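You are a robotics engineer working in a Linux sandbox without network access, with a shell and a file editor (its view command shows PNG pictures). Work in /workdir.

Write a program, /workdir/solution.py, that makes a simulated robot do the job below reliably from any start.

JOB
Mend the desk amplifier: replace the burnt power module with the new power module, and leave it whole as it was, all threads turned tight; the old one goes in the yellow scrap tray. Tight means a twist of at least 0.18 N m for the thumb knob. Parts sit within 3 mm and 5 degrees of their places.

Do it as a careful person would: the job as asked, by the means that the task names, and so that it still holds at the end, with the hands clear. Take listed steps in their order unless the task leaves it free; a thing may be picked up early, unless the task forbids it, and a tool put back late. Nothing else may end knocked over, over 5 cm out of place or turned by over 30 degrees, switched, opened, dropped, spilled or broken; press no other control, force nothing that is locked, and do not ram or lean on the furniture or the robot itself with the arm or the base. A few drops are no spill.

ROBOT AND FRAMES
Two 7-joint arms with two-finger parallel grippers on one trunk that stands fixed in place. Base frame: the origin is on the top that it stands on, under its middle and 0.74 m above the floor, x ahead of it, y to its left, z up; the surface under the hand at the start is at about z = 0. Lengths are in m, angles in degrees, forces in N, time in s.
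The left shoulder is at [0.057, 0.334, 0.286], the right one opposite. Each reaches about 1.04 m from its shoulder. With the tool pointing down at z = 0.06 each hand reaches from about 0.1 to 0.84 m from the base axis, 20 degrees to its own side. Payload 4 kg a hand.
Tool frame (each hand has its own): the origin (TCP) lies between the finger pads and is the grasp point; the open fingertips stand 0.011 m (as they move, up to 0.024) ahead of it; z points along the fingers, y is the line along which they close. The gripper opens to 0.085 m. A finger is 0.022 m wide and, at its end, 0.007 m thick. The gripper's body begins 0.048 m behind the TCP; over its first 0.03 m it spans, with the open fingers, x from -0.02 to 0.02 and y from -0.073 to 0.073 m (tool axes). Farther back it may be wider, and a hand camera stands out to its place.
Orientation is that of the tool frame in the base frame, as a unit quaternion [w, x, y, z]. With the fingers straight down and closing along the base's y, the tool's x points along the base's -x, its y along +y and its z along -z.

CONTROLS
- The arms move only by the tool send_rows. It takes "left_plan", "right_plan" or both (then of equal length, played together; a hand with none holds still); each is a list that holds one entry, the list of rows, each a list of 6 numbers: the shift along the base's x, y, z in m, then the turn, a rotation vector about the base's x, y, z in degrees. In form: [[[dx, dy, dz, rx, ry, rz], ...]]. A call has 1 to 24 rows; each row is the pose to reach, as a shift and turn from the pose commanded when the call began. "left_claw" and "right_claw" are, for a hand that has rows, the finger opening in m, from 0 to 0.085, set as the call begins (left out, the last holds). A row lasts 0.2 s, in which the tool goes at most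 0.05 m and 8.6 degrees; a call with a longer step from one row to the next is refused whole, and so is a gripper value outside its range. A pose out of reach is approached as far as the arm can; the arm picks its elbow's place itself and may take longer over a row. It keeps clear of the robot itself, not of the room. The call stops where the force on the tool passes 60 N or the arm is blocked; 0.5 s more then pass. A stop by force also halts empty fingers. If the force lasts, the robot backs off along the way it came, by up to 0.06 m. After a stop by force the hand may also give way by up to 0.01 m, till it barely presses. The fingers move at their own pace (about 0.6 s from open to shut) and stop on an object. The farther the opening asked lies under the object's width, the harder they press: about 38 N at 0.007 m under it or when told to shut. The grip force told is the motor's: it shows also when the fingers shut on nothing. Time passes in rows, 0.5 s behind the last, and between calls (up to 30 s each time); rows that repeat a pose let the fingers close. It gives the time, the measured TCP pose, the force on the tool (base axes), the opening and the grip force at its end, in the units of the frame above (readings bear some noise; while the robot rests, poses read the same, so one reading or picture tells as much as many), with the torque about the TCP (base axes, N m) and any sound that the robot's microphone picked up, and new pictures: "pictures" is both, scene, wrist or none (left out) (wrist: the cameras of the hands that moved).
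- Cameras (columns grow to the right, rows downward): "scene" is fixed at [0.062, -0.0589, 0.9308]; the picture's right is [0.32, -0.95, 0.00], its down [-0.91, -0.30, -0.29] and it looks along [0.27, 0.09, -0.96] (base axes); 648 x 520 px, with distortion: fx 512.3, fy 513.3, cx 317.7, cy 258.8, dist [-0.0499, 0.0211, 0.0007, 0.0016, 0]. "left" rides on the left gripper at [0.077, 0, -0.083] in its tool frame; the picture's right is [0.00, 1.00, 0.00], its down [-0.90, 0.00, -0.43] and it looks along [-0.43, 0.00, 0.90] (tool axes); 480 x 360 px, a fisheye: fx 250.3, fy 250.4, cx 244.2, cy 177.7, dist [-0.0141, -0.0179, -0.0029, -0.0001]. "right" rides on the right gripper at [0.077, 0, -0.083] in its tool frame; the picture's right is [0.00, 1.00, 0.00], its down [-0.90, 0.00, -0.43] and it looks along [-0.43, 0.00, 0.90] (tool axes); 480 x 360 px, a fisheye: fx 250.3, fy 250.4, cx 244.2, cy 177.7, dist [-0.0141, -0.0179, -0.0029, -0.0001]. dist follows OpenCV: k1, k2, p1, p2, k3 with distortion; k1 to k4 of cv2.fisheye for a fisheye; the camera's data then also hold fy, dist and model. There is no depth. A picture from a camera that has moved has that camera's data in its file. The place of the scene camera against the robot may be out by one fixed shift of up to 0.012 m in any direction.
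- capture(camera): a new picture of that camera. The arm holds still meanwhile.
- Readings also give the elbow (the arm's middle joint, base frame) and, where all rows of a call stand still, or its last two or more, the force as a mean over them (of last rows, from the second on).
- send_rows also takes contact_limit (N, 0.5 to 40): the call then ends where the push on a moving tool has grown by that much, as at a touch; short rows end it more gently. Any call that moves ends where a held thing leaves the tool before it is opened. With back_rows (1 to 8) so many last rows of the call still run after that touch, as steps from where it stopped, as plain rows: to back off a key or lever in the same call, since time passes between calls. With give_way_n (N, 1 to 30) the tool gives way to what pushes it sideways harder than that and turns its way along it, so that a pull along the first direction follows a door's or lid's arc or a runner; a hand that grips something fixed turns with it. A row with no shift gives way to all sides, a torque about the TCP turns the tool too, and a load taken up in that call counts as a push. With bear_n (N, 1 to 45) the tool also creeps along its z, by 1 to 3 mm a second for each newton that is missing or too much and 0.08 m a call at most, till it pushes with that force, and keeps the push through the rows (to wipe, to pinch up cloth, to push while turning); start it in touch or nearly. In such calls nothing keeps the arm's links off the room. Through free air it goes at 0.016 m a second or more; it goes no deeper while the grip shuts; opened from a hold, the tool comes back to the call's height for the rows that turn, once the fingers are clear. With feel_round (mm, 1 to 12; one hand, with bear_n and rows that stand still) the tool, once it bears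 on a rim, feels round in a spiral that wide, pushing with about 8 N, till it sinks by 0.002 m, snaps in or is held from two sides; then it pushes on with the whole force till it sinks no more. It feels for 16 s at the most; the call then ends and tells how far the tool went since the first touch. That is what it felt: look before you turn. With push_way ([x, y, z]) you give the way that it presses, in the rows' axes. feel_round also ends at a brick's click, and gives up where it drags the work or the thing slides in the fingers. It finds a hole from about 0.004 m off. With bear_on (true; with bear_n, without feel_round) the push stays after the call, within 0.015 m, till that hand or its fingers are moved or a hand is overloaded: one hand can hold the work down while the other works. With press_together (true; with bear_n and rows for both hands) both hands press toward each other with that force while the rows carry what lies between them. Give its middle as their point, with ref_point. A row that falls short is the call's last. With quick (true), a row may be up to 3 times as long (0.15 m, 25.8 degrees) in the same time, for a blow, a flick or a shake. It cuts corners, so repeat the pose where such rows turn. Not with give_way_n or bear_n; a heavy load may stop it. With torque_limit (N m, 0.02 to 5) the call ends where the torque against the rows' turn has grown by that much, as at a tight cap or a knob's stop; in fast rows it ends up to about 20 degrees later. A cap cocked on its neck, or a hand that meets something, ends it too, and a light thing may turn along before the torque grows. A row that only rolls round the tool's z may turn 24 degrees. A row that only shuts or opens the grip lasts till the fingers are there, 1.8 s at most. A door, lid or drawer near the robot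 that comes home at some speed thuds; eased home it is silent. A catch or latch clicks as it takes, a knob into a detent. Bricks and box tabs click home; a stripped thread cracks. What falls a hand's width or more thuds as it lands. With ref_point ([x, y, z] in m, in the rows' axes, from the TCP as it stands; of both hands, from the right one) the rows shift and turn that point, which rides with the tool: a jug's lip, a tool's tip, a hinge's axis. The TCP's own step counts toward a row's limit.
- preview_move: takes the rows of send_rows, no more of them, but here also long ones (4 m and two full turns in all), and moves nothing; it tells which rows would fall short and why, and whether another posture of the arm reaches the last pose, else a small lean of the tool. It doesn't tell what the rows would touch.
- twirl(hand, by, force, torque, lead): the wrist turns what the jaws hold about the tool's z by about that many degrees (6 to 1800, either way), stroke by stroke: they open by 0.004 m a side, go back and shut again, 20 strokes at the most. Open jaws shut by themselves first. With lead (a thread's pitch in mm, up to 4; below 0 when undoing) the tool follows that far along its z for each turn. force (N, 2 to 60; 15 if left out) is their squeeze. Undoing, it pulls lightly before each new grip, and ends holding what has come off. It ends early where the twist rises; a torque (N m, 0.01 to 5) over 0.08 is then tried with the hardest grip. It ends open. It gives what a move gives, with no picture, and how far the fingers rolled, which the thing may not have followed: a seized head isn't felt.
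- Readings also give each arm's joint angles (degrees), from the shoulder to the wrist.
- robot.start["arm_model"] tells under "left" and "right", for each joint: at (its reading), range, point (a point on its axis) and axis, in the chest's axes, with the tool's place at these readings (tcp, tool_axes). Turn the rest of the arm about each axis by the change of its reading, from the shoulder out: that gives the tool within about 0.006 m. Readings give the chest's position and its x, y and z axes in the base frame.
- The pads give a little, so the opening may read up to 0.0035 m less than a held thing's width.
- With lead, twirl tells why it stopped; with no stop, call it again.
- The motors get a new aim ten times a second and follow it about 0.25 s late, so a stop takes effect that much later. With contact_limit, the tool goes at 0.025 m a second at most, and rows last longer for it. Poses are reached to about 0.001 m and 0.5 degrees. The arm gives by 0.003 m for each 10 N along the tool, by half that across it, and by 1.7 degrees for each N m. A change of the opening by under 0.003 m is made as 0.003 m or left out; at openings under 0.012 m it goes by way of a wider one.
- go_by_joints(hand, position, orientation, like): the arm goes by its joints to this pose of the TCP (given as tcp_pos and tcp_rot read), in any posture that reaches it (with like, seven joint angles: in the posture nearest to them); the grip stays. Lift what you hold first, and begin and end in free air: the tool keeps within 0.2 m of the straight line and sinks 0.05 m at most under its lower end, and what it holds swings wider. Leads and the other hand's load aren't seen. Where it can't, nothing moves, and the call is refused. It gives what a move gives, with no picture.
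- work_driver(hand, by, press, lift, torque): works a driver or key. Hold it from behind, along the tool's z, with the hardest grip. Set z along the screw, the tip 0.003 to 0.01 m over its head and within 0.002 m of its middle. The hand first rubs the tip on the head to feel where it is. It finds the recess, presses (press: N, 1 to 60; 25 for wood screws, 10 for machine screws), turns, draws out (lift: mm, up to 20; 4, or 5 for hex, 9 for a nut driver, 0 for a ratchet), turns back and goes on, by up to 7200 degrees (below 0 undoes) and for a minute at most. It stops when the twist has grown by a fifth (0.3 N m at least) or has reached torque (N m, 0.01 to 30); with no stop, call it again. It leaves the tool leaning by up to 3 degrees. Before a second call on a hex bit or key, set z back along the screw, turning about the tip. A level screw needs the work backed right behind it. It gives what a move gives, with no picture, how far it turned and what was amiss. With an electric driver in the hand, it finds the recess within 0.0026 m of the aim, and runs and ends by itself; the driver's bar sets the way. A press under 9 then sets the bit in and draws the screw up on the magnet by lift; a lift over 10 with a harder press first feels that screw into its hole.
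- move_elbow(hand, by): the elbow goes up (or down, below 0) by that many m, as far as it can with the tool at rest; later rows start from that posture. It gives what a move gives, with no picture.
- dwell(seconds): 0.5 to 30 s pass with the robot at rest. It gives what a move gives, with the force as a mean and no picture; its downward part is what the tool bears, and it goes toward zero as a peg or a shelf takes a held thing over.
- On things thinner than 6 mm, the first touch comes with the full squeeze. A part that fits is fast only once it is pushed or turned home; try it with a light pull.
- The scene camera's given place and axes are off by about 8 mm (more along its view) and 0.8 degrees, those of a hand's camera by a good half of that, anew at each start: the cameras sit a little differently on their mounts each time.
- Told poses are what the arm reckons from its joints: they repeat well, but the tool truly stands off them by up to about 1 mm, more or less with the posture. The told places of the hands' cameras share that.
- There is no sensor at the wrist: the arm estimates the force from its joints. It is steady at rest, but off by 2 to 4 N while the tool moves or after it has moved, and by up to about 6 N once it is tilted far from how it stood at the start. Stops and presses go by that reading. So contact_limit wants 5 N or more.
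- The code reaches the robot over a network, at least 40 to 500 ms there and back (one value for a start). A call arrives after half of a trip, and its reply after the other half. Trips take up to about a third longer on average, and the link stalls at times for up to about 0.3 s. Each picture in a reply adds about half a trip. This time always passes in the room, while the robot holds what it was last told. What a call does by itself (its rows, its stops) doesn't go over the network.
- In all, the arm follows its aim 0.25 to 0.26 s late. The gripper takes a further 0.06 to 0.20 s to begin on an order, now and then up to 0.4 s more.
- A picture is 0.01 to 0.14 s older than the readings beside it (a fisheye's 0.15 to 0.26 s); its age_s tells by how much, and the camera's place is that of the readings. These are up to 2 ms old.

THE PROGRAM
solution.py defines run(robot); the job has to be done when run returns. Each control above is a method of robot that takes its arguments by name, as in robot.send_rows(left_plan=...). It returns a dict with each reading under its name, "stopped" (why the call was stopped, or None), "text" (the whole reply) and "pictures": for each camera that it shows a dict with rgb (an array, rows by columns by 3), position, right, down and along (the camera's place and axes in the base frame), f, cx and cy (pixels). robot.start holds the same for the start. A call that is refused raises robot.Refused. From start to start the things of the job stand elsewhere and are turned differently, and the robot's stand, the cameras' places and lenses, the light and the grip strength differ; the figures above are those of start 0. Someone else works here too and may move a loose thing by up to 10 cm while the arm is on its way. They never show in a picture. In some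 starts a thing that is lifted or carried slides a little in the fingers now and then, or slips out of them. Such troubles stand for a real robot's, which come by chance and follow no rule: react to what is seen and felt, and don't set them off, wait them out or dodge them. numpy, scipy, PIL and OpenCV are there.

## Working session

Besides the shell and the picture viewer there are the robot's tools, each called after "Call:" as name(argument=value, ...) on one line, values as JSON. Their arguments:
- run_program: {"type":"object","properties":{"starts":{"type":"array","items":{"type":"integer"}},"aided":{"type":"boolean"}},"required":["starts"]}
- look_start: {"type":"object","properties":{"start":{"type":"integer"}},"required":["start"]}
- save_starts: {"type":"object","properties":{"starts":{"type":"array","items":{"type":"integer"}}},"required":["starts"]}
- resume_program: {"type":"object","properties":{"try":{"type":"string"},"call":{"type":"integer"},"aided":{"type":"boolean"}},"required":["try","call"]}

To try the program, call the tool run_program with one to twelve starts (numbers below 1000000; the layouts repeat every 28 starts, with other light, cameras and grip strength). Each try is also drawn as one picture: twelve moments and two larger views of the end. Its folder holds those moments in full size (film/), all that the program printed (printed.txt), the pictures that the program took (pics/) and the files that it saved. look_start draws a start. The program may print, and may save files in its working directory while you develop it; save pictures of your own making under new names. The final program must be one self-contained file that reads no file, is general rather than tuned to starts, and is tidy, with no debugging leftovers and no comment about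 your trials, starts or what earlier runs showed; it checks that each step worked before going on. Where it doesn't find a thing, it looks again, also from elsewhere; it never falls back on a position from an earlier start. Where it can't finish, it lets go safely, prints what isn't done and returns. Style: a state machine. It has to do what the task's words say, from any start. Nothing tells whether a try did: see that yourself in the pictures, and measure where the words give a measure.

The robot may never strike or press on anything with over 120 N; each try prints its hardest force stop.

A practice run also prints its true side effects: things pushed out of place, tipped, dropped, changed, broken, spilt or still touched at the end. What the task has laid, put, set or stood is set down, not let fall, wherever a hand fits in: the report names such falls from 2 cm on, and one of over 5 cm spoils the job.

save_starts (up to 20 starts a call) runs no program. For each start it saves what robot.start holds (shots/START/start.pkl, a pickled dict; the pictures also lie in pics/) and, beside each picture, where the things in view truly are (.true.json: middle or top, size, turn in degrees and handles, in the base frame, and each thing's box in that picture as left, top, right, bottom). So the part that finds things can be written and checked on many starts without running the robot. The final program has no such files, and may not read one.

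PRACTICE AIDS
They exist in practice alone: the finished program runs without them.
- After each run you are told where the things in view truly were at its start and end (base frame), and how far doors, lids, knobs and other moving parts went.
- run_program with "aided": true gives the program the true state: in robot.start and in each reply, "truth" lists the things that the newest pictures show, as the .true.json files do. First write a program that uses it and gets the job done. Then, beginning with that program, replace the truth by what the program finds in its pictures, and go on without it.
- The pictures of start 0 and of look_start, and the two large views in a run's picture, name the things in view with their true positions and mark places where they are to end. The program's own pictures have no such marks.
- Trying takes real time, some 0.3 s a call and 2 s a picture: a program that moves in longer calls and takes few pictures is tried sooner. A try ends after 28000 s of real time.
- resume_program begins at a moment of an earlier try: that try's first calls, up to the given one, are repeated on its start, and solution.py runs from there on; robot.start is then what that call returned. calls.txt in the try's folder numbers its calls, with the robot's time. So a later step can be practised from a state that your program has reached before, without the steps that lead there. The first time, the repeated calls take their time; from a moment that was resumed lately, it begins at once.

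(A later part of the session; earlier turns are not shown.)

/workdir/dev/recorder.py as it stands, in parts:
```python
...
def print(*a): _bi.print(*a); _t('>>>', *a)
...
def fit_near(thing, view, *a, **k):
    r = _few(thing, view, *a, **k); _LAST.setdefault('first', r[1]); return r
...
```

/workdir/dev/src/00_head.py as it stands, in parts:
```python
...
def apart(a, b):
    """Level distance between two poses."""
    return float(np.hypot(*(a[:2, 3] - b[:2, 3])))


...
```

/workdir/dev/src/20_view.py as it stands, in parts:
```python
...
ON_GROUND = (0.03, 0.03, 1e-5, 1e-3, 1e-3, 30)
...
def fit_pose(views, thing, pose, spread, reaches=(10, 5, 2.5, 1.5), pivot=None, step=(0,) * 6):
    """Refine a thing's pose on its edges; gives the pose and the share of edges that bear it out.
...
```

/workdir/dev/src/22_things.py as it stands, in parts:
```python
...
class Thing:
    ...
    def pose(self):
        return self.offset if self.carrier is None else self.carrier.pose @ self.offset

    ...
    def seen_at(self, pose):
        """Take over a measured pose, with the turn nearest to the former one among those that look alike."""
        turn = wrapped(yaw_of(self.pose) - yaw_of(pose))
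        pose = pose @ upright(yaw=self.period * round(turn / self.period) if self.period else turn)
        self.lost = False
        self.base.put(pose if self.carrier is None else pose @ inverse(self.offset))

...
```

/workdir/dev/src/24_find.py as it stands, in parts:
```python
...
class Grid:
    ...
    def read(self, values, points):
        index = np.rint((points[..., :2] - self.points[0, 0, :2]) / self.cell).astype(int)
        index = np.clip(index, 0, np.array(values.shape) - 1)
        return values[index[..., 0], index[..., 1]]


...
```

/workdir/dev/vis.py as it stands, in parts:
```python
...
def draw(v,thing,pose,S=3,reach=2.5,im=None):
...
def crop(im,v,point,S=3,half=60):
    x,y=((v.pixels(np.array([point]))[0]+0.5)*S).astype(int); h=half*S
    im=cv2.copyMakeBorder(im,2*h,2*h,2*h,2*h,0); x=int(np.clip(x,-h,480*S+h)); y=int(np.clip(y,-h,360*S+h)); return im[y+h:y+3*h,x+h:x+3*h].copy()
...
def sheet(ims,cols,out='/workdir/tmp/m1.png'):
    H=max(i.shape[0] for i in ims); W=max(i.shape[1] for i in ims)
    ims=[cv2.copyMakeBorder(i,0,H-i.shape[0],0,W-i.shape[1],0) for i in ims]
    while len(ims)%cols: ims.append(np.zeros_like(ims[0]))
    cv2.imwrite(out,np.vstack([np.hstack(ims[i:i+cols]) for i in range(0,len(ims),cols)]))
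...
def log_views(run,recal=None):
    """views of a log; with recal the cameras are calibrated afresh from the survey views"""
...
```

Call:
run_program(starts=[21,11,9,16,28,29,30,31,32,33,34,35], aided=true)

```text
start 21: the program ran to its end; ended at 804 s after 204 calls; force stops 0; side effects: none; picture: runs/022_start21/film.png
truly, at the start (base frame, m): amplifier case middle [0.215, -0.047, 0.04], turned 77.0 degrees; amplifier lid middle [0.214, -0.046, 0.055], turned 77.0 degrees; new power module middle [-0.002, 0.095, 0.018], turned 103.0 degrees; thumb knob middle [0.214, -0.046, 0.075], turned 77.0 degrees; scrap tray top [0.05, -0.195, 0.004], turned 90.0 degrees
truly, at the end (base frame, m): amplifier case middle [0.215, -0.045, 0.04], turned 77.0 degrees; amplifier lid middle [0.214, -0.045, 0.055], turned 77.0 degrees; thumb knob middle [0.215, -0.045, 0.075], turned 54.0 degrees; burnt power module middle [0.051, -0.195, 0.022], turned 45.0 degrees; scrap tray top [0.05, -0.195, 0.004], turned 90.0 degrees
truly, parts that move: kitchen scale tare button slides from 0 (shut) to 2 (open) mm: -0 at the start, -0 to -0 on the way, -0 at the end
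While trying to plug the new module in: the new module stands elsewhere now.
The amplifier is mended.

start 11: the program ran to its end; ended at 834 s after 222 calls; force stops 0; side effects: none; picture: runs/022_start11/film.png
truly, at the start (base frame, m): amplifier case middle [0.202, 0.028, 0.04], turned -96.0 degrees; amplifier lid middle [0.203, 0.028, 0.055], turned -96.0 degrees; new power module middle [0.23, -0.137, 0.018], turned 130.0 degrees; thumb knob middle [0.203, 0.028, 0.075], turned -96.0 degrees; scrap tray top [0.25, 0.195, 0.004], turned -90.0 degrees; lid middle [0.42, 0.47, 0.23], turned -70.0 degrees; leaflet middle [0.503, -0.052, 0.133], turned -87.0 degrees; water bottle middle [0.42, 0.47, 0.127], turned -70.0 degrees; mug middle [0.28, 0.48, 0.068], turned -120.0 degrees; parts bin middle [0.62, 0.5, 0.083], turned -90.0 degrees; yellow scrap tray middle [0.25, 0.195, 0.012], turned -90.0 degrees; yellow mini breadboard middle [0.685, 0.53, 0.028], turned -78.0 degrees
truly, at the end (base frame, m): amplifier case middle [0.201, 0.028, 0.04], turned -98.0 degrees; amplifier lid middle [0.202, 0.028, 0.055], turned -98.0 degrees; thumb knob middle [0.201, 0.028, 0.075], turned 27.0 degrees; burnt power module middle [0.25, 0.197, 0.022], turned -90.0 degrees; scrap tray top [0.25, 0.195, 0.004], turned -90.0 degrees
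While trying to plug the new module in: the new module is no longer where it was.
While trying to plug the new module in: the new module was shifted to where it can be gripped.
The amplifier is mended.

start 9: the program ran to its end; ended at 794 s after 232 calls; force stops 0; side effects: none; picture: runs/022_start9/film.png
truly, at the start (base frame, m): amplifier case middle [0.258, 0.008, 0.04], turned -117.0 degrees; amplifier lid middle [0.259, 0.008, 0.055], turned -117.0 degrees; new power module middle [0.093, -0.063, 0.018], turned -165.0 degrees; thumb knob middle [0.259, 0.008, 0.075], turned -117.0 degrees; scrap tray top [0.25, 0.195, 0.004], turned -90.0 degrees; lid middle [0.42, 0.47, 0.23], turned -70.0 degrees; leaflet middle [0.502, 0.102, 0.133], turned -82.0 degrees; water bottle middle [0.42, 0.47, 0.127], turned -70.0 degrees; yellow scrap tray middle [0.25, 0.195, 0.012], turned -90.0 degrees; mug middle [0.28, 0.48, 0.068], turned -120.0 degrees; parts bin middle [0.62, 0.5, 0.083], turned -90.0 degrees
truly, at the end (base frame, m): amplifier case middle [0.258, 0.007, 0.04], turned -117.0 degrees; amplifier lid middle [0.259, 0.007, 0.055], turned -117.0 degrees; thumb knob middle [0.259, 0.007, 0.075], turned 12.0 degrees; burnt power module middle [0.251, 0.196, 0.022], turned -90.0 degrees; scrap tray top [0.25, 0.195, 0.004], turned -90.0 degrees
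truly, parts that move: kitchen scale tare button slides from 0 (shut) to 2 (open) mm: -0 at the start, -0 to -0 on the way, -0 at the end
While trying to plug the new module in: the new module was shifted to where it can be gripped.
The amplifier is mended.

start 16: the program ran to its end; ended at 1650 s after 620 calls; force stops 0; side effects: none; picture: runs/022_start16/film.png
truly, at the start (base frame, m): amplifier case middle [0.171, -0.026, 0.04], turned -46.0 degrees; amplifier lid middle [0.172, -0.026, 0.055], turned -46.0 degrees; new power module middle [0.255, -0.238, 0.018], turned 133.0 degrees; thumb knob middle [0.172, -0.026, 0.075], turned -46.0 degrees; scrap tray top [0.25, 0.195, 0.004], turned -90.0 degrees; leaflet middle [0.487, 0.007, 0.133], turned -89.0 degrees; yellow scrap tray middle [0.25, 0.195, 0.012], turned -90.0 degrees; lid middle [0.42, 0.47, 0.23], turned -70.0 degrees; water bottle middle [0.42, 0.47, 0.127], turned -70.0 degrees
truly, at the end (base frame, m): amplifier case middle [0.172, -0.026, 0.04], turned -46.0 degrees; amplifier lid middle [0.103, 0.145, 0.013], turned -60.0 degrees; new power module middle [0.2, -0.055, 0.025], turned -46.0 degrees; thumb knob middle [0.26, 0.061, 0.007], turned 14.0 degrees; burnt power module middle [0.248, 0.198, 0.022], turned -45.0 degrees; scrap tray top [0.25, 0.195, 0.004], turned -90.0 degrees
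While trying to plug the new module in: the new module is not where it was put.
While trying to plug the new module in: the new module is nowhere to be seen.
While trying to plug the new module in: the new module is nowhere to be seen.
While trying to plug the new module in: the new module is nowhere to be seen.
While trying to plug the new module in: the new module is nowhere to be seen.
While trying to plug the new module in: the new module is nowhere to be seen.
While trying to plug the new module in: the new module is nowhere to be seen.
While trying to plug the new module in: the new module is nowhere to be seen.
While trying to plug the new module in: the new module is nowhere to be seen.
While trying to plug the new module in: the new module is nowhere to be seen.
While trying to plug the new module in: the new module is nowhere to be seen.
While trying to plug the new module in: the new module is nowhere to be seen.
Not done: plug the new module in; put the lid back on; set the thumb knob on its stud; turn the thumb knob tight.

start 28: the program ran to its end; ended at 1684 s after 615 calls; force stops 0; side effects: none; picture: runs/022_start28/film.png
truly, at the start (base frame, m): amplifier case middle [0.247, 0.004, 0.04], turned -78.0 degrees; amplifier lid middle [0.247, 0.004, 0.055], turned -78.0 degrees; new power module middle [0.21, -0.174, 0.018], turned -38.0 degrees; thumb knob middle [0.247, 0.004, 0.075], turned -78.0 degrees; scrap tray top [0.25, 0.195, 0.004], turned -90.0 degrees; leaflet middle [0.534, 0.03, 0.133], turned -70.0 degrees; lid middle [0.42, 0.47, 0.23], turned -70.0 degrees; water bottle middle [0.42, 0.47, 0.127], turned -70.0 degrees; yellow scrap tray middle [0.25, 0.195, 0.012], turned -90.0 degrees
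truly, at the end (base frame, m): amplifier case middle [0.247, 0.003, 0.04], turned -78.0 degrees; amplifier lid middle [0.369, -0.144, 0.013], turned -150.0 degrees; new power module middle [0.255, -0.036, 0.025], turned -78.0 degrees; thumb knob middle [0.143, -0.108, 0.007], turned -104.0 degrees; burnt power module middle [0.249, 0.195, 0.022], turned -45.0 degrees; scrap tray top [0.25, 0.195, 0.004], turned -90.0 degrees
truly, parts that move: kitchen scale tare button slides from 0 (shut) to 2 (open) mm: -0 at the start, -0 to -0 on the way, -0 at the end
While trying to plug the new module in: the new module is not where it was put.
While trying to plug the new module in: the new module is nowhere to be seen.
While trying to plug the new module in: the new module is nowhere to be seen.
While trying to plug the new module in: the new module is nowhere to be seen.
While trying to plug the new module in: the new module is nowhere to be seen.
While trying to plug the new module in: the new module is nowhere to be seen.
While trying to plug the new module in: the new module is nowhere to be seen.
While trying to plug the new module in: the new module is nowhere to be seen.
While trying to plug the new module in: the new module is nowhere to be seen.
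While trying to plug the new module in: the new module is nowhere to be seen.
While trying to plug the new module in: the new module is nowhere to be seen.
While trying to plug the new module in: the new module is nowhere to be seen.
Not done: plug the new module in; put the lid back on; set the thumb knob on its stud; turn the thumb knob tight.

start 29: the program ran to its end; ended at 702 s after 187 calls; force stops 0; side effects: none; picture: runs/022_start29/film.png
truly, at the start (base frame, m): amplifier case middle [0.222, -0.041, 0.04], turned -159.0 degrees; amplifier lid middle [0.222, -0.041, 0.055], turned -159.0 degrees; new power module middle [0.235, -0.315, 0.018], turned -95.0 degrees; thumb knob middle [0.222, -0.042, 0.075], turned -159.0 degrees; scrap tray top [0.25, 0.195, 0.004], turned -90.0 degrees; leaflet middle [0.463, -0.091, 0.133], turned -86.0 degrees; lid middle [0.42, 0.47, 0.23], turned -70.0 degrees; yellow scrap tray middle [0.25, 0.195, 0.012], turned -90.0 degrees
truly, at the end (base frame, m): amplifier case middle [0.221, -0.041, 0.04], turned -159.0 degrees; amplifier lid middle [0.221, -0.041, 0.055], turned -159.0 degrees; new power module middle [0.184, -0.056, 0.025], turned -159.0 degrees; thumb knob middle [0.221, -0.042, 0.075], turned -153.0 degrees; burnt power module middle [0.25, 0.195, 0.022], turned 180.0 degrees; scrap tray top [0.25, 0.195, 0.004], turned -90.0 degrees
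truly, parts that move: kitchen scale tare button slides from 0 (shut) to 2 (open) mm: -0 at the start, -0 to -0 on the way, -0 at the end
The amplifier is mended.

start 30: the program ran to its end; ended at 794 s after 212 calls; force stops 0; side effects: none; picture: runs/022_start30/film.png
truly, at the start (base frame, m): amplifier case middle [0.207, -0.037, 0.04], turned -9.0 degrees; amplifier lid middle [0.207, -0.036, 0.055], turned -9.0 degrees; new power module middle [0.066, -0.22, 0.018], turned 94.0 degrees; thumb knob middle [0.207, -0.036, 0.075], turned -9.0 degrees; scrap tray top [0.25, 0.195, 0.004], turned -90.0 degrees; leaflet middle [0.463, -0.019, 0.133], turned -98.0 degrees; yellow scrap tray middle [0.25, 0.195, 0.012], turned -90.0 degrees; lid middle [0.42, 0.47, 0.23], turned -70.0 degrees; water bottle middle [0.42, 0.47, 0.127], turned -70.0 degrees
truly, at the end (base frame, m): amplifier case middle [0.206, -0.037, 0.04], turned -9.0 degrees; amplifier lid middle [0.206, -0.036, 0.055], turned -9.0 degrees; thumb knob middle [0.207, -0.036, 0.075], turned 28.0 degrees; burnt power module middle [0.249, 0.195, 0.022], turned 0.0 degrees; scrap tray top [0.25, 0.195, 0.004], turned -90.0 degrees
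truly, parts that move: kitchen scale tare button slides from 0 (shut) to 2 (open) mm: -0 at the start, -0 to -0 on the way, -0 at the end
While trying to plug the new module in: the new module was shifted to where it can be gripped.
The amplifier is mended.

start 31: the program ran to its end; ended at 803 s after 196 calls; force stops 0; side effects: none; picture: runs/022_start31/film.png
truly, at the start (base frame, m): amplifier case middle [0.198, -0.006, 0.04], turned -67.0 degrees; amplifier lid middle [0.199, -0.006, 0.055], turned -67.0 degrees; new power module middle [0.039, -0.147, 0.018], turned -159.0 degrees; thumb knob middle [0.199, -0.006, 0.075], turned -67.0 degrees; scrap tray top [0.2, 0.195, 0.004], turned -90.0 degrees; lid middle [0.37, 0.47, 0.23], turned -70.0 degrees; leaflet middle [0.466, -0.036, 0.133], turned -75.0 degrees; water bottle middle [0.37, 0.47, 0.127], turned -70.0 degrees; yellow scrap tray middle [0.2, 0.195, 0.012], turned -90.0 degrees; mug middle [0.23, 0.48, 0.068], turned -120.0 degrees; parts bin middle [0.57, 0.5, 0.083], turned -90.0 degrees
truly, at the end (base frame, m): amplifier case middle [0.198, -0.006, 0.04], turned -67.0 degrees; amplifier lid middle [0.199, -0.005, 0.055], turned -67.0 degrees; thumb knob middle [0.199, -0.006, 0.075], turned 87.0 degrees; burnt power module middle [0.2, 0.196, 0.022], turned -90.0 degrees; scrap tray top [0.2, 0.195, 0.004], turned -90.0 degrees
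The amplifier is mended.

start 32: the program ran to its end; ended at 704 s after 190 calls; force stops 0; side effects: none; picture: runs/022_start32/film.png
truly, at the start (base frame, m): amplifier case middle [0.22, -0.093, 0.04], turned -57.0 degrees; amplifier lid middle [0.221, -0.093, 0.055], turned -57.0 degrees; new power module middle [0.077, -0.2, 0.018], turned 151.0 degrees; thumb knob middle [0.221, -0.093, 0.075], turned -57.0 degrees; scrap tray top [0.25, 0.195, 0.004], turned -90.0 degrees; leaflet middle [0.439, -0.07, 0.133], turned -89.0 degrees; lid middle [0.42, 0.47, 0.23], turned -70.0 degrees; yellow scrap tray middle [0.25, 0.195, 0.012], turned -90.0 degrees
truly, at the end (base frame, m): amplifier case middle [0.221, -0.094, 0.04], turned -57.0 degrees; amplifier lid middle [0.221, -0.093, 0.055], turned -57.0 degrees; thumb knob middle [0.221, -0.093, 0.075], turned -55.0 degrees
truly, parts that move: kitchen scale tare button slides from 0 (shut) to 2 (open) mm: -0 at the start, -0 to -0 on the way, -0 at the end
The amplifier is mended.

start 33: the program ran to its end; ended at 729 s after 194 calls; force stops 0; side effects: none; picture: runs/022_start33/film.png
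truly, at the start (base frame, m): amplifier case middle [0.19, 0.019, 0.04], turned -104.0 degrees; amplifier lid middle [0.19, 0.019, 0.055], turned -104.0 degrees; new power module middle [0.219, -0.153, 0.018], turned -98.0 degrees; thumb knob middle [0.19, 0.019, 0.075], turned -104.0 degrees; scrap tray top [0.25, 0.195, 0.004], turned -90.0 degrees; lid middle [0.42, 0.47, 0.23], turned -70.0 degrees; water bottle middle [0.42, 0.47, 0.127], turned -70.0 degrees; leaflet middle [0.468, -0.036, 0.133], turned -75.0 degrees; mug middle [0.28, 0.48, 0.068], turned -120.0 degrees; parts bin middle [0.62, 0.5, 0.083], turned -90.0 degrees; yellow scrap tray middle [0.25, 0.195, 0.012], turned -90.0 degrees; yellow mini breadboard middle [0.685, 0.53, 0.028], turned -78.0 degrees
truly, at the end (base frame, m): amplifier case middle [0.189, 0.019, 0.04], turned -104.0 degrees; amplifier lid middle [0.19, 0.019, 0.055], turned -104.0 degrees; thumb knob middle [0.19, 0.019, 0.075], turned 2.0 degrees; burnt power module middle [0.25, 0.196, 0.022], turned -90.0 degrees; scrap tray top [0.25, 0.195, 0.004], turned -90.0 degrees
The amplifier is mended.

start 34: the program ran to its end; ended at 778 s after 199 calls; force stops 0; side effects: none; picture: runs/022_start34/film.png
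truly, at the start (base frame, m): amplifier case middle [0.215, 0.023, 0.04], turned -91.0 degrees; amplifier lid middle [0.215, 0.023, 0.055], turned -91.0 degrees; new power module middle [0.121, -0.137, 0.018], turned -89.0 degrees; thumb knob middle [0.215, 0.023, 0.075], turned -91.0 degrees; scrap tray top [0.25, 0.195, 0.004], turned -90.0 degrees; lid middle [0.42, 0.47, 0.23], turned -70.0 degrees; leaflet middle [0.466, 0.087, 0.133], turned -84.0 degrees; water bottle middle [0.42, 0.47, 0.127], turned -70.0 degrees; yellow scrap tray middle [0.25, 0.195, 0.012], turned -90.0 degrees; mug middle [0.28, 0.48, 0.068], turned -120.0 degrees; parts bin middle [0.62, 0.5, 0.083], turned -90.0 degrees
truly, at the end (base frame, m): amplifier case middle [0.215, 0.022, 0.04], turned -91.0 degrees; amplifier lid middle [0.215, 0.022, 0.055], turned -91.0 degrees; new power module middle [0.215, -0.018, 0.025], turned -91.0 degrees; thumb knob middle [0.215, 0.022, 0.075], turned 45.0 degrees; burnt power module middle [0.249, 0.195, 0.022], turned -45.0 degrees; scrap tray top [0.25, 0.195, 0.004], turned -90.0 degrees
truly, parts that move: kitchen scale tare button slides from 0 (shut) to 2 (open) mm: -0 at the start, -0 to -0 on the way, -0 at the end
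While trying to take the lid off: the lid slipped out of the fingers.
The amplifier is mended.

start 35: the program ran to its end; ended at 763 s after 209 calls; force stops 0; side effects: none; picture: runs/022_start35/film.png
truly, at the start (base frame, m): amplifier case middle [0.193, 0.08, 0.04], turned 80.0 degrees; amplifier lid middle [0.192, 0.08, 0.055], turned 80.0 degrees; new power module middle [0.221, 0.289, 0.018], turned 118.0 degrees; thumb knob middle [0.192, 0.08, 0.075], turned 80.0 degrees; scrap tray top [0.05, -0.195, 0.004], turned 90.0 degrees
truly, at the end (base frame, m): amplifier case middle [0.192, 0.08, 0.04], turned 81.0 degrees; amplifier lid middle [0.192, 0.08, 0.055], turned 81.0 degrees; thumb knob middle [0.192, 0.08, 0.075], turned 119.0 degrees; burnt power module middle [0.051, -0.195, 0.022], turned -135.0 degrees; scrap tray top [0.05, -0.195, 0.004], turned 90.0 degrees
While trying to plug the new module in: the new module slipped out of the fingers.
The amplifier is mended.
```

```bash
cd /workdir; for k in 16 28; do grep -B14 -m1 "not where it was put" runs/022_start$k/trace.txt | cut -c1-170; done; for k in 34 35; do grep -B8 -A8 -m1 "slipped out" runs/022_start$k/trace.txt | cut -c1-330; done; python3 dev/slides.py 022 | cut -c1-200
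```

```text
[113 410s]   track l z0.142 new module s0.98 (0.2541 -0.2379 0.0000) y133.2 t0.0 err(0.7 0.6 0.0) 0 tilt 0
[115 412s]   track l z0.075 new module s0.97 (0.2542 -0.2382 0.0000) y133.4 t0.0 err(0.4 0.7 0.0) 0 tilt 0
[121 422s]   load new module s0.89 slid [ 0.2 -0.1  0.3] [ 0.  -0.   0.1] err(0.0 0.8 -0.6) 1 tilt 0
[124 432s]   load new module s0.74 slid [ 0.1 -0.   5.6] [ 0.   0.1 -0. ] err(-0.7 -0.4 0.3) -1 tilt 0
[124 432s]   track l z0.141 amplifier s1.00 (0.1721 -0.0263 0.0000) y-46.1 t0.0 err(0.3 -0.2 0.0) -0 tilt 0
[126 433s]   load new module s0.86 slid [ 0.2 -0.   5.6] [0.  0.3 0. ] err(-0.4 -0.2 -0.2) -0 tilt 0
[126 433s]   track l z0.147 amplifier s0.98 (0.1720 -0.0261 0.0000) y-46.2 t0.0 err(0.1 -0.1 0.0) -0 tilt 0
[128 434s]   load new module s0.89 slid [ 0.2 -0.1  5.6] [0.1 0.4 0. ] err(0.2 -0.4 0.2) -0 tilt 0
[128 434s]   track l z0.109 amplifier s1.00 (0.1722 -0.0265 0.0000) y-46.2 t0.0 err(0.5 -0.2 0.0) -0 tilt 0
[131 441s]   contact 8 z 0.0603 load z 0.0083 [1.1, -0.2, -0.6]
[132 445s]   contact 18 z 0.0603 load z 0.0083 [0.6, 0.3, 1.0]
   [133 450s send_rows] snap 
[134 451s]   contact 28 z 0.0590 load z 0.0070 [0.0, 0.6, 0.1]
[137 454s]   track l z0.135 amplifier s1.00 (0.1723 -0.0264 0.0000) y-46.2 t0.0 err(0.5 -0.0 0.0) -0 tilt 0
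>>> While trying to plug the new module in: the new module is not where it was put.
[105 420s]   confirm burnt module s0.92 off 0.4 err(-0.5 0.4 0.0) -0 tilt 0
[105 420s] ===== NEW_IN
[105 420s]   pick new module left (0.2085 -0.1748 0.0000) y-38.3 t0.0 err(-0.7 -1.5 0.0) -0 tilt 0 grip (0.0000 -0.0040 0.0460) y180.0 t0.0 gap 0.036
[112 433s]   track l z0.141 new module s0.95 (0.2085 -0.1737 0.0000) y-38.2 t0.0 err(-1.4 -0.7 0.0) -0 tilt 0
[114 435s]   track l z0.076 new module s0.78 (0.2087 -0.1741 0.0000) y-38.1 t0.0 err(-0.9 -0.9 0.0) -0 tilt 0
[120 445s]   load new module s0.84 slid [ 0.  -0.1 -0.5] [ 0.1 -0.1 -0. ] err(-1.2 -0.5 0.4) -0 tilt 0
[123 450s]   load new module s0.94 slid [ 0.1 -0.  -0.5] [-0.   0.2  0. ] err(-0.1 -1.2 0.9) -0 tilt 0
[123 450s]   track l z0.141 amplifier s1.00 (0.2460 0.0031 0.0000) y-78.3 t0.0 err(0.7 -1.2 0.0) -0 tilt 0
[125 452s]   load new module s1.00 slid [ 0.   0.  -0.5] [-0.  0.  0.] err(0.3 -0.5 0.7) -0 tilt 0
[125 452s]   track l z0.102 amplifier s1.00 (0.2463 0.0033 0.0000) y-78.2 t0.0 err(0.6 -0.8 0.0) -0 tilt 0
[128 458s]   contact 8 z 0.0543 load z 0.0087 [-0.2, 1.1, 1.9]
   [129 462s send_rows] snap stopped in row 18 (left hand): the force on the tool changed by as much as was asked; the commanded pose now l
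[129 462s]   contact 18 z 0.0531 load z 0.0075 [0.7, 2.0, -0.7]
[132 466s]   track l z0.136 amplifier s1.00 (0.2456 0.0030 0.0000) y-78.6 t0.0 err(-0.3 -1.3 0.0) -1 tilt 0
>>> While trying to plug the new module in: the new module is not where it was put.
[58 351s]   track l z0.118 thumb knob s1.00 (0.3319 -0.0122 0.0000) y-0.2 t0.0 err(-0.1 -0.2 0.0) -0 tilt 0
[58 351s] ===== LID_OFF
[58 351s]   pick lid left (0.2156 0.0228 0.0420) y89.2 t0.0 err(-0.2 0.4 0.0) 0 tilt 0 grip (0.0000 0.0000 0.0325) y-90.0 t0.0 gap 0.063
[62 356s]   track l z0.152 lid s1.00 (0.2157 0.0225 0.0420) y89.3 t0.0 err(-0.5 0.3 0.0) 0 tilt 0
[64 358s]   track l z0.105 lid s0.85 (0.2162 0.0222 0.0420) y89.3 t0.0 err(-0.8 -0.2 0.0) 0 tilt 0
[70 368s]   load lid s0.79 slid [ 0.1  0.  -0.5] [-0.   0.2 -0. ] err(-0.4 0.0 0.3) 0 tilt 0
[71 374s]   set_down lid (0.2600 -0.1440 0.0000) y180.0 t0.0
   [73 381s send_rows]  stopped in row 22 (left hand): the held thing left the tool; the commanded pose is now the measured one
>>> While trying to take the lid off: the lid slipped out of the fingers.
[74 384s]   search lid {'name': 'amplifier lid', 'centre': [0.255, -0.144, 0.013], 'size': [0.15, 0.11, 0.026], 'yaw': 0.0, 'tilt': 0, 'foot_top_z': [0.0, 0.026]}
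[82 406s]   found lid (0.2550 -0.1441 0.0000) y-179.6 t0.0 err(0.0 0.1 0.0) 0 tilt 0
[82 406s] ===== LID_OFF
[84 409s]   track l z0.161 amplifier s0.82 (0.2155 0.0230 0.0000) y89.2 t0.0 err(-0.0 -0.5 0.0) 0 tilt 0
[84 409s] ===== OLD_OUT
[84 409s]   pick burnt module right (0.2150 -0.0170 0.0070) y-90.8 t0.0 err(0.0 -0.0 0.0) 0 tilt 0 grip (0.0000 -0.0040 0.0460) y-0.0 t0.0 gap 0.043
[91 424s]   track r z0.141 amplifier s1.00 (0.2153 0.0227 0.0000) y-90.9 t0.0 err(0.3 0.3 0.0) 0 tilt 0
[93 426s]   track r z0.083 amplifier s1.00 (0.2154 0.0227 0.0000) y-91.0 t0.0 err(0.3 0.4 0.0) 0 tilt 0
[102 414s]   track l z0.141 scrap tray s0.96 (0.0506 -0.1946 0.0000) y-89.7 t0.0 err(-0.4 0.6 0.0) 0 tilt 0
[102 414s]   confirm burnt module s0.88 off 0.5 err(0.0 -0.1 0.0) 0 tilt 0
[102 414s] ===== NEW_IN
[102 414s]   pick new module right (0.2197 0.2903 0.0000) y117.5 t0.0 err(1.8 0.5 0.0) -0 tilt 0 grip (0.0000 -0.0040 0.0460) y-0.0 t0.0 gap 0.036
[110 432s]   track r z0.141 new module s0.99 (0.2211 0.2896 0.0000) y118.1 t0.0 err(0.5 -0.3 0.0) 0 tilt 0
[112 434s]   track r z0.075 new module s0.93 (0.2209 0.2900 0.0000) y118.2 t0.0 err(0.9 -0.4 0.0) 0 tilt 0
[118 444s]   load new module s0.86 slid [0.1 0.  0.1] [-0.   0.5  0. ] err(0.8 0.3 0.5) 0 tilt 0
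   [119 448s go_by_joints] thud stopped (right hand): the held thing left the tool; the commanded pose is now the measured one
>>> While trying to plug the new module in: the new module slipped out of the fingers.
[119 448s]   search new module {'name': 'new power module', 'centre': [0.244, 0.256, 0.018], 'size': [0.042, 0.054, 0.035], 'yaw': 154.0, 'tilt': 0, 'foot_top_z': [0.0, 0.035]}
[127 469s]   found new module (0.2435 0.2565 0.0000) y155.0 t0.0 err(0.6 -0.2 0.0) 1 tilt 0
[127 469s] ===== NEW_IN
[127 469s]   pick new module right (0.2435 0.2565 0.0000) y155.0 t0.0 err(0.6 -0.2 0.0) 1 tilt 0 grip (0.0000 -0.0040 0.0460) y180.0 t0.0 gap 0.036
[131 474s]   track r z0.141 new module s0.96 (0.2436 0.2562 0.0000) y154.9 t0.0 err(0.5 0.0 0.0) 1 tilt 0
[133 476s]   track r z0.076 new module s0.77 (0.2441 0.2568 0.0000) y154.7 t0.0 err(0.2 -0.7 0.0) 1 tilt 0
[139 486s]   load new module s0.94 slid [ 0.2 -0.1 -0.7] [ 0.1 -0.4 -0.1] err(0.2 0.3 0.0) -0 tilt 0
[142 491s]   load new module s0.78 slid [ 0.2 -0.  -0.7] [ 0.  -0.3  0. ] err(-0.3 -0.0 0.1) 0 tilt 0
022_start11
    110(108) NEW_IN send_rows: MOVED new power module [ 0.23  -0.137  0.018]->[ 0.151 -0.097  0.018] yaw 130.0->142.0
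022_start16
    97(95) OLD_OUT send_rows: SLIDE burnt power module d[ 0.2 -0.5  0.1] yaw 0 tilt 0->4 w0.0259 z0.115
    122(120) NEW_IN go_by_joints: SLIDE new power module d[ 0.8 -1.2  5.3] yaw 1 tilt 0->0 w0.0259 z0.141
022_start21
    119(117) NEW_IN send_rows: MOVED new power module [-0.002  0.095  0.018]->[0.062 0.1   0.018] yaw 103.0->95.0
    121(119) NEW_IN send_rows: MOVED new power module [0.062 0.1   0.018]->[0.086 0.101 0.018] yaw 95.0->95.0
    160(158) LID_ON send_rows: SLIDE amplifier lid d[0.2 0.1 5.8] yaw -0 tilt 0->0 w0.0520 z0.152
022_start28
022_start29
    68(66) LID_OFF go_by_joints: SLIDE amplifier lid d[-0.1 -0.6  3.1] yaw 0 tilt 0->0 w0.0519 z0.152
    144(142) LID_ON go_by_joints: SLIDE amplifier lid d[-0.1 -0.3  3.4] yaw -0 tilt 0->0 w0.0519 z0.151
022_start30
022_start31
022_start32
    94(92) OLD_OUT go_by_joints: SLIDE burnt power module d[-0.   0.2  5.4] yaw -0 tilt 0->3 w0.0259 z0.140
    120(119) NEW_IN send_rows: SLIDE new power module d[0.4 0.8 4.6] yaw 0 tilt 0->1 w0.0259 z0.065
022_start33
022_start34
    51(49) KNOB_OFF go_by_joints: SLIDE thumb knob d[-0.1 -0.9  0.1] yaw 8 tilt 1->1 w0.0268 z0.160
    71(69) LID_OFF go_by_joints: SLIDE amplifier lid d[ 0.4 -0.   6.6] yaw 0 tilt 0->0 w0.0520 z0.152
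    73 LID_OFF send_rows: SLIP None tcp [0.2603, -0.1443, 0.0486] [0.3846, -0.3172, 0.7585]
    126(125) NEW_IN send_rows: SLIDE new power module d[-0.5  0.1  7.1] yaw 0 tilt 0->1 w0.0260 z0.066
022_start35
    47(45) KNOB_OFF go_by_joints: SLIDE thumb knob d[-0.2  0.3 -2.8] yaw 3 tilt 1->1 w0.0268 z0.184
    119 NEW_IN go_by_joints: SLIP thud tcp [0.3848, 0.3172, 0.7586] [0.2484, 0.2573, 0.1643]
    167(165) LID_ON send_rows: SLIDE amplifier lid d[-0.2  0.3  5.6] yaw -0 tilt 0->0 w0.0519 z0.151
022_start9
    125(123) NEW_IN go_by_joints: SLIDE new power module d[-0.3  0.6  0.5] yaw -1 tilt 0->14 w0.0300 z0.208
    126(125) NEW_IN go_by_joints: SLIDE new power module d[ 0.1 -0.2  0.1] yaw 0 tilt 14->2 w0.0300 z0.142
```

```bash
cd /workdir && cat > dev/contacts.sh <<'E'
for r in runs/$1_*; do echo ${r#runs/} 'knob' $(awk '/===== KNOB_ON/{f=1} /===== TIGHTEN/{f=0} f&&/contact 8/{printf "%s ",$9}' $r/trace.txt) '| lid' $(awk '/===== LID_ON/{f=1} /===== KNOB_ON/{f=0} f&&/contact 8/{printf "%s ",$9}' $r/trace.txt | cut -c1-60) '| mod'  $(awk '/===== NEW_IN/{f=1} /===== LID_ON/{f=0} f&&/contact 8/{printf "%s ",$9}' $r/trace.txt| cut -c1-60) '| tw' $(grep " twirl [lr]" $r/trace.txt | sed 's/.*twirl \(.\)[a-z]* (\([0-9]*\)\.0, \(.\).* z \([0-9.]*\) .*/\1\2\3@\4/'); done
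E
bash dev/contacts.sh 022; grep -h "confirm" runs/022_*/trace.txt | awk '{print $4,$5,$6,$7,$8}' | sort | tr '\n' ';'
```

```text
022_start11 knob 0.0738 | lid 0.0422 | mod -0.0004 0.0085 | tw l2280T@0.1046 l2184T@0.0920
022_start16 knob | lid | mod 0.0083 | tw r2300T@0.1050
022_start21 knob 0.0740 | lid 0.0481 | mod 0.0086 | tw l2270T@0.1054 l2165T@0.0919
022_start28 knob | lid | mod 0.0087 | tw l2290T@0.1032
022_start29 knob 0.0744 | lid 0.0425 | mod 0.0094 | tw r2300T@0.1056 r2190T@0.0923
022_start30 knob 0.0738 | lid 0.0424 | mod 0.0005 0.0084 | tw r2300T@0.1048 l2175T@0.0919
022_start31 knob 0.0737 | lid 0.0425 | mod 0.0083 | tw l2280T@0.1062 r2164T@0.0950
022_start32 knob 0.0731 | lid 0.0429 | mod 0.0089 | tw r2310T@0.1047 l2174T@0.0919
022_start33 knob 0.0742 | lid 0.0426 | mod 0.0087 | tw l2280T@0.1038 r2155T@0.0944
022_start34 knob 0.0738 | lid 0.0425 | mod 0.0086 | tw l2280T@0.1040 r2180T@0.0925
022_start35 knob 0.0743 | lid 0.0494 | mod 0.0089 | tw r2280T@0.1038 r2180T@0.0938
022_start9 knob 0.0735 | lid 0.0423 | mod -0.0004 0.0134 0.0085 | tw l2280T@0.1056 r2171T@0.0930
burnt module s0.81 off 0.9;burnt module s0.84 off 0.2;burnt module s0.84 off 0.3;burnt module s0.88 off 0.0;burnt module s0.88 off 0.4;burnt module s0.88 off 0.5;burnt module s0.88 off 2.5;burnt module s0.89 off 0.5;burnt module s0.90 off 0.3;burnt module s0.90 off 1.2;burnt module s0.91 off 0.4;burnt module s0.92 off 0.4;new module s0.42 off 2.0;new module s0.52 off 0.4;new module s0.79 off 0.4;new module s0.80 off 0.4;new module s0.80 off 0.6;new module s0.81 off 0.5;new module s0.83 off 0.6;new module s0.86 off 0.4;new module s0.93 off 0.6;new module s1.00 off 0.6;thumb knob s0.74 off 0.7;thumb knob s0.78 off 0.6;thumb knob s0.84 off 0.3;thumb knob s0.84 off 0.3;thumb knob s0.84 off 0.6;thumb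 knob s0.84 off 0.9;thumb knob s0.90 off 0.2;thumb knob s0.90 off 0.5;thumb knob s0.92 off 0.7;thumb knob s0.92 off 0.7;
```

```bash
cd /workdir && cat > tmp/d4.py <<'E'
exec(open('/workdir/dev/vis.py').read())
ims=[]
for k in (16,28,11,9,21,29,30,31,32,33,34,35):
    V=[v for v in log_views('022_start%d'%k) if v.tag=='NEW_IN' and v.things['new module'].carrier is v.things['amplifier']]
    v=V[0]; t=v.things['new module']; f=v.things['amplifier']; f.seen_at(fit_near(f,v,f.pose)[0])
    r=[fit_pose([v],t,t.pose,ON_GROUND,re) for re in ((6,2.5,1.5),(4,2.5,1.5),(3,2,1.5))]
    print(k,[(round(float(s),2),round(apart(p,t.pose)*1e3,1)) for p,s in r])
    if len(ims)<6: ims.append(crop(draw(v,t,t.pose,S=4,reach=6),v,t.pose[:3,3]+[0,0,0.015],S=4,half=55))
sheet(ims,3)
E
python3 tmp/d4.py
```

```text
16 [(0.59, 4.3), (0.59, 4.3), (0.83, 0.5)]
28 [(0.59, 4.3), (0.6, 4.3), (0.83, 0.5)]
11 [(0.83, 0.6), (0.83, 0.6), (0.84, 0.6)]
9 [(0.93, 0.6), (0.93, 0.6), (0.93, 0.6)]
21 [(0.86, 0.4), (0.86, 0.4), (0.86, 0.4)]
29 [(1.0, 0.6), (1.0, 0.6), (1.0, 0.6)]
30 [(0.42, 2.0), (0.42, 2.0), (0.83, 0.5)]
31 [(0.8, 0.6), (0.8, 0.6), (0.8, 0.6)]
32 [(0.8, 0.4), (0.8, 0.4), (0.8, 0.4)]
33 [(0.52, 0.4), (0.57, 4.4), (0.87, 0.5)]
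34 [(0.81, 0.5), (0.81, 0.5), (0.81, 0.5)]
35 [(0.79, 0.4), (0.79, 0.4), (0.79, 0.4)]
```

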